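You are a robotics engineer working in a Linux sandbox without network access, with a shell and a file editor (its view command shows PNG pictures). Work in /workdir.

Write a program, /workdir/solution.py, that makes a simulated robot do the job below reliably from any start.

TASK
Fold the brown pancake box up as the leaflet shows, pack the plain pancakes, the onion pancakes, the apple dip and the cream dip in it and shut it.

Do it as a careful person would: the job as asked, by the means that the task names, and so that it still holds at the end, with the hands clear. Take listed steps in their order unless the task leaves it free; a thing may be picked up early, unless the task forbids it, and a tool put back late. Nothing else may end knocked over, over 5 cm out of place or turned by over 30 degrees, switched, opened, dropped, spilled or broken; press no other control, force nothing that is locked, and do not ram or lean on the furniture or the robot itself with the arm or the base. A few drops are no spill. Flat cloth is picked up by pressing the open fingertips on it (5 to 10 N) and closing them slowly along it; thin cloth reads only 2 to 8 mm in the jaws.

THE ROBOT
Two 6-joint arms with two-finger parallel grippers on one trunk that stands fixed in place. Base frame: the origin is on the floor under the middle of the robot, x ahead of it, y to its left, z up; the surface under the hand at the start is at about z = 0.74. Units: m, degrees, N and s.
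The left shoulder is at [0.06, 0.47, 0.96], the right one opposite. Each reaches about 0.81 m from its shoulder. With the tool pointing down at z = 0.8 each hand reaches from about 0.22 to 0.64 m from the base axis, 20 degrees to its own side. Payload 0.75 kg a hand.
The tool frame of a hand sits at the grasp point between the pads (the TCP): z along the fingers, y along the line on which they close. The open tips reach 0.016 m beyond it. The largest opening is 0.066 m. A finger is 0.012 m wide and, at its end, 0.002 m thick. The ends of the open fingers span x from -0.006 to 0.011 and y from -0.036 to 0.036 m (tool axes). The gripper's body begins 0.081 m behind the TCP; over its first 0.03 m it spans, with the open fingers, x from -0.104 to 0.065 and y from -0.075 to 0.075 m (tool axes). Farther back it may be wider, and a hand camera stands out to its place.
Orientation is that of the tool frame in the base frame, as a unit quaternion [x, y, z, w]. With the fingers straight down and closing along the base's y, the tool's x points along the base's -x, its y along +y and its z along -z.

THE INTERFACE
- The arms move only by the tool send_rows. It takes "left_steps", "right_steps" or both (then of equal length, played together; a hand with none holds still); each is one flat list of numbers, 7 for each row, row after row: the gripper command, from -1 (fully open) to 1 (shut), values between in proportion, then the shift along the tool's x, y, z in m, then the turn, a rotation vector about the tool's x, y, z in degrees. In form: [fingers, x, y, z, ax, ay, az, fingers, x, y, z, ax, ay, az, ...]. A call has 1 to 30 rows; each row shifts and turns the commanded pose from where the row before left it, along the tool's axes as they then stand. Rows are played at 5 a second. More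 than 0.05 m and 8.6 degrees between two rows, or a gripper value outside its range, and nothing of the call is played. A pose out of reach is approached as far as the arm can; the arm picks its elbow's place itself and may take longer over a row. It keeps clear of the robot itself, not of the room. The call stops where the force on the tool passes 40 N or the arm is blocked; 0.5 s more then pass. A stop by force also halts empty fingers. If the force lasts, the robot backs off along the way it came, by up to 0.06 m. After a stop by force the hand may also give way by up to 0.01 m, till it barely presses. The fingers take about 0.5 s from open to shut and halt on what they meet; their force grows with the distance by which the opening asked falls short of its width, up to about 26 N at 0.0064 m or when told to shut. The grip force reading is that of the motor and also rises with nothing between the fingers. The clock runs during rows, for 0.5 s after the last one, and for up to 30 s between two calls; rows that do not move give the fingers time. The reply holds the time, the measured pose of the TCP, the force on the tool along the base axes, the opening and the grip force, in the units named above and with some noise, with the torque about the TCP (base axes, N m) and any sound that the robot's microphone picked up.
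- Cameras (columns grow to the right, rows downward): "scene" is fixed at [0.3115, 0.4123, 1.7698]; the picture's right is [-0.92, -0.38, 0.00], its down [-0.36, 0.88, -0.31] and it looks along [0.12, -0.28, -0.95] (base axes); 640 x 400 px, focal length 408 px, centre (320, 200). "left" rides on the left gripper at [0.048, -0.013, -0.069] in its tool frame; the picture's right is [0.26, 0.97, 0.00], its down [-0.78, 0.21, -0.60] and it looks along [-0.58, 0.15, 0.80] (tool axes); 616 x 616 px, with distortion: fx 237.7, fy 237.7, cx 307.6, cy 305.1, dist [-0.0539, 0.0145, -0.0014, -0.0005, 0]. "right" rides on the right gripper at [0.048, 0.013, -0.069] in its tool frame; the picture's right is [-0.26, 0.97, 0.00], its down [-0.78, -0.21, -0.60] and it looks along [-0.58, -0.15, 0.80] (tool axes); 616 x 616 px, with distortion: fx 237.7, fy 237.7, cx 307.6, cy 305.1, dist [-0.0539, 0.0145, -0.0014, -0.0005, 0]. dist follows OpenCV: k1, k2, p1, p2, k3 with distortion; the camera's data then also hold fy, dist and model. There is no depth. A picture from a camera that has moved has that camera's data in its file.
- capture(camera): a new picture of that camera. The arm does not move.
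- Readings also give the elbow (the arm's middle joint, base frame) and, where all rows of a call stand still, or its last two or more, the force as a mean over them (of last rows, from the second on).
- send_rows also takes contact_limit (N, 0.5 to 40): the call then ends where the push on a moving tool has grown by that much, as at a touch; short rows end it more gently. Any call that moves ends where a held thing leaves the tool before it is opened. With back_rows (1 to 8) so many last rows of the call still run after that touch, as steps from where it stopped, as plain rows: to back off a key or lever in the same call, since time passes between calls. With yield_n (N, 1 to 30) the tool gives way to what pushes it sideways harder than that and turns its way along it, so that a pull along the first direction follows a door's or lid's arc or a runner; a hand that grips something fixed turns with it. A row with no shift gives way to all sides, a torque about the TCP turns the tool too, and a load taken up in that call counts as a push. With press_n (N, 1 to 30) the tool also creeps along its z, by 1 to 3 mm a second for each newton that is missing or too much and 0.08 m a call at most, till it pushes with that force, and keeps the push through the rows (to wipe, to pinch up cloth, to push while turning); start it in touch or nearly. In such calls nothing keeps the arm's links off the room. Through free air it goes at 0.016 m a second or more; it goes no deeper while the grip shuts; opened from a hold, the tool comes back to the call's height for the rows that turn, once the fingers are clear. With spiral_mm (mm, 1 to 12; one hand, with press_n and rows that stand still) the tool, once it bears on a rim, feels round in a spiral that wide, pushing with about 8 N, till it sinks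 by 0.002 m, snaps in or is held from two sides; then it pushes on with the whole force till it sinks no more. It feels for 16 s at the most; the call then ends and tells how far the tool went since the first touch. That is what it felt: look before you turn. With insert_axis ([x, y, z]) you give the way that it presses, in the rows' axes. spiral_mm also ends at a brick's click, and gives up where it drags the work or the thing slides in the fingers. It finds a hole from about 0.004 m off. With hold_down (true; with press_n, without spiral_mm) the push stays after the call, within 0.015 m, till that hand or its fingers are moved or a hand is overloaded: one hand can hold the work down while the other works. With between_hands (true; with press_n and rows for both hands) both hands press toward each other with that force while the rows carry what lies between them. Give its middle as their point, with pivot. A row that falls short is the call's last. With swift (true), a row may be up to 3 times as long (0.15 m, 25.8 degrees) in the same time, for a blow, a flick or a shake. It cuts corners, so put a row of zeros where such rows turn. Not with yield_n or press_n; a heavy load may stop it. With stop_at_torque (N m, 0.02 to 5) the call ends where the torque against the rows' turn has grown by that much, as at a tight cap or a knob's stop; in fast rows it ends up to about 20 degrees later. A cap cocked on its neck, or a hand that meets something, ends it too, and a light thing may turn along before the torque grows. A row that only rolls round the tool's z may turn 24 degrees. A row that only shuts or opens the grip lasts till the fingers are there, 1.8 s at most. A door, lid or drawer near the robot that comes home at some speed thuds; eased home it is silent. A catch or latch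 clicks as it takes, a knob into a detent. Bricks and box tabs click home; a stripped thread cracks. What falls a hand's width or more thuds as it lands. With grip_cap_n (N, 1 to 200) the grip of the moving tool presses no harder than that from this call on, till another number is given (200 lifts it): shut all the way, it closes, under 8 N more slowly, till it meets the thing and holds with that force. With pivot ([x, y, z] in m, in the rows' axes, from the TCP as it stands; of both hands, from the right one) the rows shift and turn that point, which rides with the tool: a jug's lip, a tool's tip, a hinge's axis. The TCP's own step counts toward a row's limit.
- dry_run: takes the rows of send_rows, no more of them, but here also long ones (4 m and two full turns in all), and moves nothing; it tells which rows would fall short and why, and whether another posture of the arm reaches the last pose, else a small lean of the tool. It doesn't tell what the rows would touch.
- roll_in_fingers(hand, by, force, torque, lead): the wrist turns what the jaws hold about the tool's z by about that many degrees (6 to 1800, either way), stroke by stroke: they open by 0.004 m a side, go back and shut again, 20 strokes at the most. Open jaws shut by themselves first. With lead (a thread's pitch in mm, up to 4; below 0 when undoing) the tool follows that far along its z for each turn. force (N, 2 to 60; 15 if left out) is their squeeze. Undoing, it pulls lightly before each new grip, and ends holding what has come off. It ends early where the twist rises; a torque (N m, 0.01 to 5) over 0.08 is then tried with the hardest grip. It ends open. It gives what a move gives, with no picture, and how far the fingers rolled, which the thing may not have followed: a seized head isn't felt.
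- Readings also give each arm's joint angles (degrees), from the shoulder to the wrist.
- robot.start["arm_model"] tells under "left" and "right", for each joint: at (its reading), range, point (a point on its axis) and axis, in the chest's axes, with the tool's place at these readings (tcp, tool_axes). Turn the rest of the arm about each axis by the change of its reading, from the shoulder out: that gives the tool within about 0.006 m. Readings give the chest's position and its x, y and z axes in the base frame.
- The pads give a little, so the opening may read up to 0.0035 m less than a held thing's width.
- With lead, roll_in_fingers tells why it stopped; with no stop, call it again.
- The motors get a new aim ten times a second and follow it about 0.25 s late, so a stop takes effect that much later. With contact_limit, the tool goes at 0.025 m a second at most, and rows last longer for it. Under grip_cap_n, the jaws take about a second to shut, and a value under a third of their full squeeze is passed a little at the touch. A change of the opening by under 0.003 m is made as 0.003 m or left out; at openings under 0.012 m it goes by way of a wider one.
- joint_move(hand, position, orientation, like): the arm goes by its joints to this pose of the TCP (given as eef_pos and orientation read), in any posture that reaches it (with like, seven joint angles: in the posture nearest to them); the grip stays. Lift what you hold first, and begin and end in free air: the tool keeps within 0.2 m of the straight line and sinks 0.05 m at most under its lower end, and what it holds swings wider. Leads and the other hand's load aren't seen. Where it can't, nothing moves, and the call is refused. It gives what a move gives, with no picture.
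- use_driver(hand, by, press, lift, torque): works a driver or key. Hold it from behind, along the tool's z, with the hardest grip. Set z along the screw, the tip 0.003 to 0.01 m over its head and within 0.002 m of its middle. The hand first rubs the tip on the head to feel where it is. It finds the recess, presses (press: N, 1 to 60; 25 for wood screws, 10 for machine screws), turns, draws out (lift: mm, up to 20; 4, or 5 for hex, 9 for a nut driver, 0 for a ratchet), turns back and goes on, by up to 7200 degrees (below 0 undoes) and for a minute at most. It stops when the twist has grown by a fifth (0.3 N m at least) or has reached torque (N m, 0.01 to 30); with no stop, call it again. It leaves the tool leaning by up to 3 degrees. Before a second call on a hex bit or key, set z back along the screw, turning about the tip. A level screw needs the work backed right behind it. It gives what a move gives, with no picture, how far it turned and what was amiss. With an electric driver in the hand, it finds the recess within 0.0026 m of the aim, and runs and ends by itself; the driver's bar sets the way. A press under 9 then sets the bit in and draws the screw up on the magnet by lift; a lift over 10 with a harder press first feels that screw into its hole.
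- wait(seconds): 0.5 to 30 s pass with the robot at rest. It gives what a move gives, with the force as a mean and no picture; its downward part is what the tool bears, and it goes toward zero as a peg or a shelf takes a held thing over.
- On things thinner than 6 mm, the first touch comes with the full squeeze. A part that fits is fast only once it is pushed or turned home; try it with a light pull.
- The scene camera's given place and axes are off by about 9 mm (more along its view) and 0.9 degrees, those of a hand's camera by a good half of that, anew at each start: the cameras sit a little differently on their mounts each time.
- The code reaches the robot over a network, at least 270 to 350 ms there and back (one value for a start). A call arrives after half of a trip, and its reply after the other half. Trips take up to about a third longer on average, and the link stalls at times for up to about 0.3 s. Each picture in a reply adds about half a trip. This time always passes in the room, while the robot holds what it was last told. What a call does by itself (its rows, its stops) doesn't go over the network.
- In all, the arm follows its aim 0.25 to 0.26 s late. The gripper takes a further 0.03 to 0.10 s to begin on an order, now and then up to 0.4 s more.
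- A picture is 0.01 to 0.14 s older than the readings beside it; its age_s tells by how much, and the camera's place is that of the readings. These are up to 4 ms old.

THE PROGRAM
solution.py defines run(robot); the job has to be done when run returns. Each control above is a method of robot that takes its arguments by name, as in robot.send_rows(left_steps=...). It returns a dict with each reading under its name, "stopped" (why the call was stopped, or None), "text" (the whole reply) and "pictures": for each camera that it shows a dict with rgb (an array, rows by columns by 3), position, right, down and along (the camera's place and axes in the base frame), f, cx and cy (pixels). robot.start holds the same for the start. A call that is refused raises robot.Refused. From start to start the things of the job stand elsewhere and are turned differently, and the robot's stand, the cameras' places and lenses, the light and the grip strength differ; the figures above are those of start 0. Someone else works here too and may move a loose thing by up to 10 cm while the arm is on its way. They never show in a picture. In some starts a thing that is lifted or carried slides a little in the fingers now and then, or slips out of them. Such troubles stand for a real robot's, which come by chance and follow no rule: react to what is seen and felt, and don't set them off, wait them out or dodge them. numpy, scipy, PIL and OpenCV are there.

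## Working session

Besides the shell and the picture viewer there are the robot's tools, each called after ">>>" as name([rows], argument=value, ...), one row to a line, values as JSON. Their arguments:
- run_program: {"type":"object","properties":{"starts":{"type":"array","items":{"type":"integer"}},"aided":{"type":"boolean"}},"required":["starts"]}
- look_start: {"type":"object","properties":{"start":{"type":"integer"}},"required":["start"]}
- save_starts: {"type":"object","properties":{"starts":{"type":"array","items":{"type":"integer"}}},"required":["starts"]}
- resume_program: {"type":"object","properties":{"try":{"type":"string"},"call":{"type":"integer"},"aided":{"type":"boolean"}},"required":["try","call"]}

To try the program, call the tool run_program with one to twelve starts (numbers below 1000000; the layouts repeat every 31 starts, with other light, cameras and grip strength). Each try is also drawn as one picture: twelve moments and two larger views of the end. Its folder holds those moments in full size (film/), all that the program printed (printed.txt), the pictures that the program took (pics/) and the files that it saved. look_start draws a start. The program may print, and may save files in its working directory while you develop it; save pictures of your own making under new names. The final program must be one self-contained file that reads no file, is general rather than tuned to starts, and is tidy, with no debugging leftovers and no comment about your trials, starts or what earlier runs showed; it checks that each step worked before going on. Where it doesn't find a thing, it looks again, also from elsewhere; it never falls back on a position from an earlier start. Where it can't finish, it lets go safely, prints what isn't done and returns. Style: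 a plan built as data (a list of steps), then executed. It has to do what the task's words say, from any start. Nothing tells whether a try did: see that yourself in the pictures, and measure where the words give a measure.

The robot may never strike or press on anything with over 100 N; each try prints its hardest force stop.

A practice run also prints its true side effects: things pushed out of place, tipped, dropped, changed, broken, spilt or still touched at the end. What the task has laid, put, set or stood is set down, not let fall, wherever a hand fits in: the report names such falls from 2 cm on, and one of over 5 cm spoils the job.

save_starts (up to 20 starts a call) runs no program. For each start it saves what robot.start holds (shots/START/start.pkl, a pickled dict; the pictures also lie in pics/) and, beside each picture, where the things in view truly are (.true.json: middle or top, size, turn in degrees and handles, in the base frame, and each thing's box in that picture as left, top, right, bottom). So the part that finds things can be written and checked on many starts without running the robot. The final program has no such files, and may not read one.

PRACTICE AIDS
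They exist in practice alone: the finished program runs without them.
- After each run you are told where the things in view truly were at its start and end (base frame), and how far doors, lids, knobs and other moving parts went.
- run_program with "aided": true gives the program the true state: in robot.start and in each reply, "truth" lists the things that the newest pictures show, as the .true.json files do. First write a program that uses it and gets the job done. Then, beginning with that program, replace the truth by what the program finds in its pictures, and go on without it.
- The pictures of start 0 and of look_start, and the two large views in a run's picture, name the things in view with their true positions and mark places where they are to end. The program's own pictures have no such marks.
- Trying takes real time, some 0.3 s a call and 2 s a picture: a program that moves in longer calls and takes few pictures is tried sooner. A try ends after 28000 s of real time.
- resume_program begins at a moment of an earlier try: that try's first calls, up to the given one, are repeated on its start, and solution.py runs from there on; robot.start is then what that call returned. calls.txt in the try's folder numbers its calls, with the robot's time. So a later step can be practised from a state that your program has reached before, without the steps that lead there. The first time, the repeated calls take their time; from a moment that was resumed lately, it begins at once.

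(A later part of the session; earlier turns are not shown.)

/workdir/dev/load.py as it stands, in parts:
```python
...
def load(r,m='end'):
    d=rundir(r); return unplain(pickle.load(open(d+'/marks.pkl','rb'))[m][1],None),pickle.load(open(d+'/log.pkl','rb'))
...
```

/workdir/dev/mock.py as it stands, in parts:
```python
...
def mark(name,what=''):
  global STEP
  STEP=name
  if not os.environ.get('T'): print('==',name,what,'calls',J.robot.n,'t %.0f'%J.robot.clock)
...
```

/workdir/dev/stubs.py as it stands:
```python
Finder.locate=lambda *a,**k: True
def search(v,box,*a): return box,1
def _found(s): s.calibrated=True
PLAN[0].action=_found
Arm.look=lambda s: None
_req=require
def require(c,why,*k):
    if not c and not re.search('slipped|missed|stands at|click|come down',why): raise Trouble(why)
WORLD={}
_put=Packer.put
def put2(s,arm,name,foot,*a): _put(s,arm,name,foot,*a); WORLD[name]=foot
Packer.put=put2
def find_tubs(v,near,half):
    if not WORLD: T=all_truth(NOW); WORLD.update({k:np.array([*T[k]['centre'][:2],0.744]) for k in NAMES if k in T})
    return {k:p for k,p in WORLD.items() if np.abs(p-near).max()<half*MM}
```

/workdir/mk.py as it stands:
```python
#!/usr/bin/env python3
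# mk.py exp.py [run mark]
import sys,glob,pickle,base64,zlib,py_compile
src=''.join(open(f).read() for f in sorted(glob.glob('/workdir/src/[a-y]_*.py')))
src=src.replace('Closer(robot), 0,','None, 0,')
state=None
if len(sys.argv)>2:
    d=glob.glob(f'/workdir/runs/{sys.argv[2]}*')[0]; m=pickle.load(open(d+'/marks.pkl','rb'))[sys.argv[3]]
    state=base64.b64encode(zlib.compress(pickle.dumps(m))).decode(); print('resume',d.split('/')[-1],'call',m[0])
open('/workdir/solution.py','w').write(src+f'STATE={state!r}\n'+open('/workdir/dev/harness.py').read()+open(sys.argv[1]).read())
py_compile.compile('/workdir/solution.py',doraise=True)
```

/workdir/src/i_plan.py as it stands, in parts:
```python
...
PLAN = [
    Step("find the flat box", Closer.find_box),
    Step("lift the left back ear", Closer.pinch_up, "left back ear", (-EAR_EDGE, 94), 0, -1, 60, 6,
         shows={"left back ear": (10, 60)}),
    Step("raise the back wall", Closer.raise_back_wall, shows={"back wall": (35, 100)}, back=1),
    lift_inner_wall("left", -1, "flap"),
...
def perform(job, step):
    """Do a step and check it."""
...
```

```bash
cd /workdir; cat runs/077_start28/printed.txt | cut -c1-200 | head -50; cat dev/harness.py; python3 -c "
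import pickle
for r in ('075','077','078'):
    m=pickle.load(open(f'runs/{r}_start28/marks.pkl','rb')); print(r,{k:v[0] for k,v in m.items()})"
```

```text
== 20 square the right back ear #294 t=805 d(-2,-1,-0) bw=89 fw=89 lbe=90 lfe=90 liw=85 low=90 lwt=95 riw=23
#297 nipped l(-101,21,29) e(-0.6,1.5,-0.5) F(0,-5,5) op1.9 | d(-2,-1,-0) bw~89 fw~89 lbe=90 lfe=90 liw=85 low=90 lwt=95 rbe=90 rfe=92
== 21 square the right front ear #300 t=819 d(-2,-1,-0) bw~89 fw=89 lbe=90 lfe=90 liw=85 low=90 lwt=95 rfe=92 riw=23
#303 nipped l(-100,-19,29) e(0.0,0.5,-0.5) F(1,-4,5) op1.9 | d(-2,-1,-0) bw~89 fw~89 lbe=90 lfe=90 liw=85 low=90 lwt=95 rbe=89 rfe=91
== 22 stand the long walls upright for the right end #306 t=831 d(-2,-1,-0) bw~89 fw=89 lbe=90 lfe=90 liw=85 low=90 lwt=95 rfe=91 riw=23
== 23 raise the right outer wall #306 t=831 d(-2,-1,-0) bw~89 fw=89 lbe=90 lfe=90 liw=85 low=90 lwt=95 rfe=91 riw=23
#310 raised l(-97,-19,108) e(-1.5,0.7,0.6) F(-3,6,4) op0.0 | d(-2,-1,-0) bw~89 fw~89 lbe=90 lfe=90 liw=85 low=90 lwt=95 rfe=91 riw=45 row=72 rwt=10
#311 over l(-64,-20,81) e(-0.7,-0.4,3.6) F(-2,5,7) op0.0 | d(-2,-1,-0) bw~89 fw~89 lbe=90 lfe=90 liw=85 low=90 lwt=95 rbe=90 rfe=91 riw=65 row=90 rwt=14
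#312 press l(-60,-20,77) e(0.7,0.2,2.7) F(-4,5,22) op0.0 | d(-2,-1,-0) bw~89 fw~89 lbe=90 lfe=90 liw=85 low=90 lwt=95 rbe=90 rfe=91 riw=43 row=90 rwt=44
#313 press l(-58,-20,73) e(2.3,0.2,0.5) F(-4,4,25) op0.0 | d(-2,-1,-0) bw~89 fw~89 lbe=90 lfe=90 liw=85 low=90 lwt=95 rbe=90 rfe=91 riw=32 row=90 rwt=80
#314 press l(-57,-20,67) e(1.0,0.2,-0.3) F(-3,-6,12) op0.0 | d(-2,-1,-0) bw~89 fw~89 lbe=90 lfe=90 liw=85 low=90 lwt=95 rbe=90 rfe=91 riw=32 row=90 rwt=87
#315 press l(-57,-20,61) e(-0.7,-0.1,-0.6) F(-3,-5,10) op0.0 | d(-2,-1,-0) bw~89 fw~89 lbe=90 lfe=90 liw=85 low=90 lwt=95 rbe=90 rfe=91 riw=32 row=90 rwt=94
#315 ironed l(-57,-20,61) e(-0.7,-0.1,-0.6) F(-3,-5,10) op0.0 | d(-2,-1,-0) bw~89 fw~89 lbe=90 lfe=90 liw=85 low=90 lwt=95 rbe=90 rfe=91 riw=32 row=90 rwt=94
#316 off l(-121,-18,100) e(-0.6,2.3,0.2) F(1,-5,-8) op0.0 | d(-2,-1,-0) bw~89 fw~89 lbe=90 lfe=90 liw=85 low=90 lwt=95 rfe=91 riw=33 row=39 rwt=51
== 24 roll the right inner wall down #316 t=861 d(-2,-1,-0) bw~89 fw~89 lbe=90 lfe=90 liw=85 low=90 lwt=95 rfe=91 riw=33 row=39 rwt=51
#319 rolled l(-63,-17,30) e(2.9,3.3,0.9) F(-6,10,4) op44.7 | d(-2,-1,-0) bw~89 fw~89 lbe=90 lfe=90 liw=85 low=90 lwt=95 rbe=89 rfe=91 riw=78 row=11 rwt=68
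#320 low l(-74,-17,20) e(3.1,3.2,1.0) F(-6,10,4) op41.7 | d(-2,-1,-0) bw~89 fw~89 lbe=90 lfe=90 liw=85 low=90 lwt=95 rbe=89 rfe=91 riw=81 rwt=69
#321 closed l(-95,-19,25) e(0.3,1.0,-0.0) F(9,-11,-6) op22.4 | d(-2,-1,-0) bw~89 fw~89 lbe=90 lfe=90 liw=85 low=90 lwt=95 rbe=89 rfe=91 riw=53 row=13 rwt=50
#322 squeezed l(-94,-20,27) e(0.6,0.2,1.6) F(5,-7,-2) op7.7 | d(-2,-1,-0) bw~89 fw~89 lbe=90 lfe=90 liw=85 low=90 lwt=95 rbe=89 rfe=88 riw=53 row=13 rwt=50
#324 seated l(-99,-19,23) e(1.3,1.2,5.6) F(-1,3,15) op2.6 | d(-2,-1,-0) bw~89 fw~91 lbe=90 lfe=90 liw=85 low=90 lwt=95 rbe=89 rfe=93 riw=53 row=13 rwt=50
#326 off l(-100,-28,114) e(0.0,2.1,-1.5) F(2,-2,-6) op40.5 | d(-2,-1,-0) bw~89 fw=91 lbe=90 lfe=90 liw=85 low=90 lwt=95 rfe=92 riw=51
== 25 press the right tabs home #326 t=887 d(-2,-1,-0) bw~89 fw=91 lbe=90 lfe=90 liw=85 low=90 lwt=95 rfe=92 riw=51
#330 press l(-100,-12,58) e(-2.2,3.0,-5.6) F(-4,4,13) op44.5 | d(-2,-1,-0) bw~89 fw~91 lbe=90 lfe=90 liw=85 low=90 lwt=95 rbe=89 rfe=92 riw=51 row=13 rwt=48
#331 press l(-100,-12,58) e(-2.2,2.9,-5.6) F(-1,2,17) op44.4 | d(-2,-1,-0) bw~89 fw~91 lbe=90 lfe=90 liw=85 low=90 lwt=95 rbe=89 rfe=92 riw=51 row=13 rwt=48
#332 press l(-100,-12,58) e(-2.3,2.9,-5.6) F(-3,5,18) op44.4 | d(-2,-1,-0) bw~89 fw~91 lbe=90 lfe=90 liw=85 low=90 lwt=95 rbe=89 rfe=92 riw=51 row=13 rwt=48
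#333 press l(-100,-12,58) e(-2.3,2.8,-5.7) F(-0,0,24) op44.2 | d(-2,-1,-0) bw~89 fw~91 lbe=90 lfe=90 liw=85 low=90 lwt=95 rbe=89 rfe=92 riw=51 row=13 rwt=48
#334 press l(-100,-12,58) e(-2.3,2.8,-5.7) F(-3,5,24) op44.4 | d(-2,-1,-0) bw~89 fw~91 lbe=90 lfe=90 liw=85 low=90 lwt=95 rbe=89 rfe=92 riw=51 row=13 rwt=48
#335 press l(-100,-12,58) e(-2.2,2.7,-5.8) F(1,0,29) op44.0 | d(-2,-1,-0) bw~89 fw~91 lbe=90 lfe=90 liw=85 low=90 lwt=95 rbe=89 rfe=92 riw=51 row=13 rwt=48
TROUBLE the tabs did not click
== end  #337 t=908 d(-2,-1,-0) bw=89 fw=91 lbe=90 lfe=90 liw=85 low=90 lwt=95 riw=51 rwt=48
# ======== dev harness
import pickle,base64,zlib,re as _re
np.set_printoptions(precision=2,suppress=True,linewidth=220)
class Logged:
    def __init__(s,robot,base):
        s._r=robot; s.start=robot.start; s.Refused=robot.Refused; s.log=[('start',{},robot.start)]; s.n=base; s.T={}; s.seen=[]; s.clock=robot.start.get('clock',0); s.upd(robot.start)
    def upd(s,r):
        s.clock=r.get('clock',s.clock)
        if 'truth' in r: s.seen=[]
        for t in r.get('truth',[]): n=t['name'].replace('brown pancake box','').strip() or 'box'; s.T[n]=t; s.seen.append(n)
    def __getattr__(s,name):
        f=getattr(s._r,name)
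        def call(**kw):
            r=f(**kw); s.n+=1; s.log.append((name,kw,r)); s.upd(r)
            if r.get('stopped'): print(f'#{s.n} STOP',r['stopped'][:200])
            for l in r.get('text','').splitlines():
                if _re.search('reach|sound|click|heard|thud',l) and name!='capture': print(f'#{s.n} NOTE',l[:200])
            return r
        return call
def plain(o):
    if isinstance(o,Logged): return '@robot'
    if type(o).__name__ in ('Arm','Chain','Pose','Box','Job','Finder','Folder','Packer','Closer','Tub'): return {'@':type(o).__name__,**{k:plain(v) for k,v in vars(o).items() if k not in ('partner','worker','carried','holder')}}
    if isinstance(o,dict): return {k:plain(v) for k,v in o.items()}
    if isinstance(o,(list,tuple)): return type(o)(plain(v) for v in o)
    return None if type(o).__name__=='View' else o
def unplain(o,robot):
    if isinstance(o,str) and o=='@robot': return robot
    if isinstance(o,dict) and '@' in o:
        x=object.__new__(TOP() if o['@'] in ('Job','Finder','Folder','Packer','Closer') else globals()[o['@']]); vars(x).update({k:unplain(v,robot) for k,v in o.items() if k!='@'})
        if o['@']=='Box': vars(x).setdefault('mirror',1)
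        if o['@']=='Arm': vars(x).setdefault('unsure',True); vars(x).setdefault('clicks',0)
        if isinstance(x,Finder):
            x.left.partner,x.right.partner=x.right,x.left; x.worker=x.left; x.carried=None
            for k,v in dict(calibrated=True,seen=False,held=None).items(): vars(x).setdefault(k,v)
            x.holder=x.right if x.held else None
        return x
    if isinstance(o,dict): return {k:unplain(v,robot) for k,v in o.items()}
    if isinstance(o,(list,tuple)): return type(o)(unplain(v,robot) for v in o)
    return o
MARKS={}; J=None; HIDE=[]
def TOP(): return Closer
def mark(name,what=''): MARKS[name]=(J.robot.n,plain(J)); print(f'== {name} {what} #{J.robot.n} t={J.robot.clock:.0f}',state())
def true_box():
    b=J.robot.T['box']; return Box(*b['centre'][:2],b['yaw'],{n:tf(n) for n in PANELS})
def tf(n):
    n={'tuck':'tuck flap'}.get(n,n).replace('outer','outer wall').replace('inner','inner wall').replace('rim','wall top').replace('wing','lid wing')
    return J.robot.T.get(n,{}).get('now',0.0)
def state():
    r=J.robot
    if 'box' not in r.T or J.box is None: return ''
    W=''
    for w in ('back','front'):
        for n in (f'left {w} ear',f'right {w} ear'):
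            if n in r.seen and f'{w} wall' not in r.seen:
                a=np.array(r.T[n]['axis'])@turn(UP,r.T['box']['yaw']); a=a*np.sign(a[2]+1e-9); W+=f"{w[0]}w~{np.degrees(np.arctan2(a[2],a[1]*(1 if w=='back' else -1))):.0f} "; break
    b=r.T['box']; d=(np.array([*b['centre'][:2],0])-J.box.at(0,0))@turn(UP,-82)/MM
    return f"d({d[0]:.0f},{d[1]:.0f},{(b['yaw']-J.box.yaw+180)%360-180:.0f}) "+(f"tilt{b['tilt']} " if b['tilt'] else '')+W+' '.join(f"{''.join(w[0] for w in n.split())}={r.T[n]['now']:.0f}" for n in sorted(r.seen) if abs(r.T[n].get('now',0))>1.5 and not any(w in n for w in HIDE))
def say(label,arm=None):
    a=arm or J.left; B=J.box.axes; f=lambda v,k=0: '('+','.join(f'{x:.{k}f}' for x in v)+')'
    print(f"#{J.robot.n} {label} {a.name[0]}{f(J.box.local(a.point(a.goal.at)))} e{f(a.miss@B/MM,1)} F{f(a.force@B)} op{a.opening:.1f} |",state())
final_run=run
def resumed(job): return J,getattr(J,'next',0)
def run(robot):
    global J
    base,saved=pickle.loads(zlib.decompress(base64.b64decode(STATE))) if STATE else (0,None)
    robot=Logged(robot,base); J=unplain(saved,robot) if saved else TOP()(robot)
    try: main(J)
    except Trouble as e: print('TROUBLE',e)
    finally: mark('end'); pickle.dump(robot.log,open('log.pkl','wb')); pickle.dump(MARKS,open('marks.pkl','wb'))
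075 {'0': 0, '1': 34, '2': 50, '3': 71, '4': 84, '5': 97, '6': 109, '7': 128, '8': 157, '9': 157, '10': 175, '11': 175, '12': 175, '13': 206, '14': 206, '15': 206, '16': 206, '17': 260, '18': 276, '19': 276, '20': 294, '21': 294, '22': 294, '23': 294}
077 {'20': 294, '21': 300, '22': 306, '23': 306, '24': 316, '25': 326, 'end': 337}
078 {'20': 294, '21': 300, '22': 306, '23': 306, '24': 316, '25': 328, 'end': 336}
```

```bash
cd /workdir; sed -i 's/|click/|between|click/' dev/stubs.py dev/replay.py; grep -n "between" dev/stubs.py dev/replay.py; grep -n "re\.\(search\|match\)" dev/stubs.py dev/replay.py
cat > ex/roll.py <<'E'
HIDE+=['ear']
def main(j):
    for i in range(j.next,26):
        j.next=i; mark(str(i),PLAN[i].what); perform(j,PLAN[i])
E
./mk.py ex/roll.py 077_start28 24
```

```text
dev/stubs.py:8:    if not c and not re.search('slipped|missed|stands at|between|click|come down',why): raise Trouble(why)
dev/replay.py:17:    if not c and not re.search('slipped|missed|between|click|come down',why): raise Trouble(why)
dev/stubs.py:8:    if not c and not re.search('slipped|missed|stands at|between|click|come down',why): raise Trouble(why)
dev/replay.py:17:    if not c and not re.search('slipped|missed|between|click|come down',why): raise Trouble(why)
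resume 077_start28 call 316
```

>>> resume_program(try="077_start28", call=316, aided=true)

```text
start 28: the program ran to its end; ended at 915 s after 26 calls; force stops 0; side effects: cake box left roll is still touched; picture: runs/079_start28/film.png
truly, at the start (base frame, m): brown pancake box middle [0.346, 0.234, 0.741], turned -75.0 degrees; plain pancakes middle [0.484, -0.118, 0.757], turned -116.0 degrees; brown pancake box inside top [0.35, 0.235, 0.743], turned -75.0 degrees; onion pancakes middle [0.362, -0.15, 0.757], turned -116.0 degrees; apple dip middle [0.448, -0.192, 0.757], turned -116.0 degrees; cream dip middle [0.398, -0.076, 0.757], turned -116.0 degrees; brown pancake box right outer wall middle [0.381, 0.104, 0.741], turned to 0.0 degrees (shut 90.0, open 0.0); brown pancake box back wall middle [0.443, 0.261, 0.741], turned to -0.0 degrees (shut 90.0, open 0.0); brown pancake box right back ear middle [0.476, 0.134, 0.741], turned to 0.0 degrees (shut 90.0, open 0.0); brown pancake box front wall middle [0.249, 0.208, 0.741], turned to 0.0 degrees (shut 90.0, open 0.0); brown pancake box right wall top middle [0.39, 0.07, 0.741], turned to 0.0 degrees (shut 90.0, open 0.0); brown pancake box right front ear middle [0.284, 0.082, 0.741], turned to -0.0 degrees (shut 90.0, open 0.0); brown pancake box right inner wall middle [0.399, 0.037, 0.741], turned to 0.0 degrees (shut 90.0, open 0.0); brown pancake box left outer wall middle [0.311, 0.365, 0.741], turned to 0.0 degrees (shut 90.0, open 0.0); brown pancake box lid middle [0.539, 0.286, 0.741], turned to 0.0 degrees (shut 90.0, open 0.0); brown pancake box left back ear middle [0.408, 0.387, 0.741], turned to 0.0 degrees (shut 90.0, open 0.0)
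truly, at the end (base frame, m): brown pancake box middle [0.412, 0.18, 0.741], turned 93.0 degrees; plain pancakes middle [0.484, -0.118, 0.757], turned -116.0 degrees; brown pancake box inside top [0.408, 0.18, 0.743], turned 93.0 degrees; onion pancakes middle [0.362, -0.15, 0.757], turned -116.0 degrees; apple dip middle [0.448, -0.192, 0.757], turned -116.0 degrees; cream dip middle [0.398, -0.076, 0.757], turned -116.0 degrees; brown pancake box left wall top middle [0.417, 0.081, 0.804], turned to 94.2 degrees (shut 90.0, open 0.0); brown pancake box left inner wall middle [0.417, 0.085, 0.773], turned to 85.3 degrees (shut 90.0, open 0.0); brown pancake box left outer wall middle [0.417, 0.078, 0.773], turned to 90.4 degrees (shut 90.0, open 0.0); brown pancake box left front ear middle [0.454, 0.083, 0.771], turned to 90.2 degrees (shut 90.0, open 0.0); brown pancake box left back ear middle [0.379, 0.079, 0.772], turned to 90.7 degrees (shut 90.0, open 0.0); brown pancake box left lid wing middle [0.348, 0.061, 0.874], turned to 1.0 degrees (shut 90.0, open 0.0); brown pancake box front wall middle [0.48, 0.184, 0.773], turned to 91.2 degrees (shut 90.0, open 0.0); brown pancake box right inner wall middle [0.404, 0.328, 0.799], turned to 24.5 degrees (shut 90.0, open 0.0); brown pancake box back wall middle [0.343, 0.177, 0.773], turned to 90.3 degrees (shut 90.0, open 0.0); brown pancake box right wall top middle [0.403, 0.342, 0.768], turned to 70.6 degrees (shut 90.0, open 0.0)
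truly, parts that move: brown pancake box right outer wall turns from 90 (shut) to 0 (open) degrees: 0 at the start, 0 to 90.4 on the way, 21.3 at the end; brown pancake box back wall turns from 90 (shut) to 0 (open) degrees: -0 at the start, -0 to 90.3 on the way, 90.3 at the end; brown pancake box right back ear turns from 90 (shut) to 0 (open) degrees: 0 at the start, 0 to 91.9 on the way, 86.5 at the end; brown pancake box front wall turns from 90 (shut) to 0 (open) degrees: 0 at the start, 0 to 91.2 on the way, 91.2 at the end; brown pancake box right wall top turns from 90 (shut) to 0 (open) degrees: 0 at the start, -0.2 to 120.3 on the way, 70.6 at the end; brown pancake box right front ear turns from 90 (shut) to 0 (open) degrees: -0 at the start, -0 to 92 on the way, 92 at the end; brown pancake box right inner wall turns from 90 (shut) to 0 (open) degrees: 0 at the start, 0 to 64.7 on the way, 24.5 at the end; brown pancake box left outer wall turns from 90 (shut) to 0 (open) degrees: 0 at the start, 0 to 90.4 on the way, 90.4 at the end
== 24 roll the right inner wall down #316 t=861 d(-2,-1,-0) bw~89 fw~89 liw=85 low=90 lwt=95 riw=33 row=39 rwt=51
#318 before l(-176,-18,78) e(-0.9,1.6,0.4) F(0,8,5) op65.6 | d(-2,-1,-0) bw~89 fw~89 liw=85 low=90 lwt=95 riw=29 row=9 rwt=47
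#319 entered l(-126,-22,82) e(-18.4,-2.3,-0.5) F(-12,0,-2) op66.0 | d(1,1,-0) bw~89 fw~89 liw=85 low=90 lwt=94 riw=34 row=20 rwt=66
#320 upright l(-89,-34,99) e(-23.2,-13.7,11.1) F(-17,7,16) op66.0 | d(7,9,-2) bw~89 fw~89 liw=85 low=90 lwt=94 riw=14 row=51 rwt=66
#321 rolled l(-90,-35,33) e(-24.5,-14.6,4.5) F(-18,5,12) op47.1 | d(7,9,-2) bw~89 fw~89 liw=85 low=90 lwt=94 riw=20 row=30 rwt=103
#322 low l(-97,-34,27) e(-19.8,-14.5,8.3) F(-14,5,16) op43.0 | d(7,9,-2) bw~89 fw~89 liw=85 low=90 lwt=94 riw=18 row=27 rwt=106
#323 closed l(-102,-31,37) e(-7.1,-11.4,11.7) F(1,-9,7) op30.8 | d(7,9,-2) bw~89 fw~89 liw=85 low=90 lwt=94 riw=4 row=25 rwt=119
#324 squeezed l(-102,-31,37) e(-7.2,-11.4,12.1) F(3,-11,9) op29.8 | d(7,9,-2) bw~89 fw~89 liw=85 low=90 lwt=94 riw=4 row=25 rwt=119
#326 STOP stopped in row 8 (left hand): the held thing left the tool; the commanded pose is now the measured one
#328 seated l(-102,-23,20) e(-1.5,-2.8,3.1) F(-5,4,12) op23.1 | d(7,9,-2) bw~89 fw~91 liw=85 low=90 lwt=94 riw=44 rwt=120
#330 off l(-98,-29,111) e(1.6,1.7,-3.8) F(1,-1,-8) op40.1 | d(7,9,-2) bw~89 fw~91 liw=85 low=90 lwt=94 riw=24
== 25 press the right tabs home #330 t=892 d(7,9,-2) bw~89 fw~91 liw=85 low=90 lwt=94 riw=24
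#335 press l(-101,-12,57) e(-3.2,2.9,-7.4) F(-3,2,11) op43.7 | d(7,9,-2) bw~89 fw~91 liw=85 low=90 lwt=94 riw=24 row=22 rwt=71
#336 press l(-102,-13,56) e(-4.1,2.0,-8.2) F(-2,1,12) op43.5 | d(7,9,-2) bw~90 fw~91 liw=85 low=90 lwt=94 riw=24 row=22 rwt=71
#337 press l(-102,-13,56) e(-4.4,1.7,-8.5) F(-1,-1,14) op43.5 | d(7,9,-2) bw~91 fw~91 liw=85 low=90 lwt=94 riw=24 row=22 rwt=71
#338 press l(-103,-14,55) e(-4.6,1.3,-9.0) F(3,-6,17) op43.5 | d(7,9,-2) bw~91 fw~91 liw=85 low=90 lwt=94 riw=24 row=22 rwt=71
#339 press l(-103,-14,55) e(-5.0,1.4,-9.0) F(-3,1,19) op43.5 | d(7,9,-2) bw~91 fw~91 liw=85 low=90 lwt=94 riw=24 row=22 rwt=71
#340 press l(-103,-13,55) e(-5.1,1.5,-9.1) F(-1,-2,19) op43.3 | d(7,9,-2) bw~91 fw~91 liw=85 low=90 lwt=94 riw=24 row=21 rwt=71
TROUBLE the tabs did not click
== end  #342 t=915 d(7,9,-2) bw=90 fw=91 liw=85 low=90 lwt=94 riw=24 rwt=71
```

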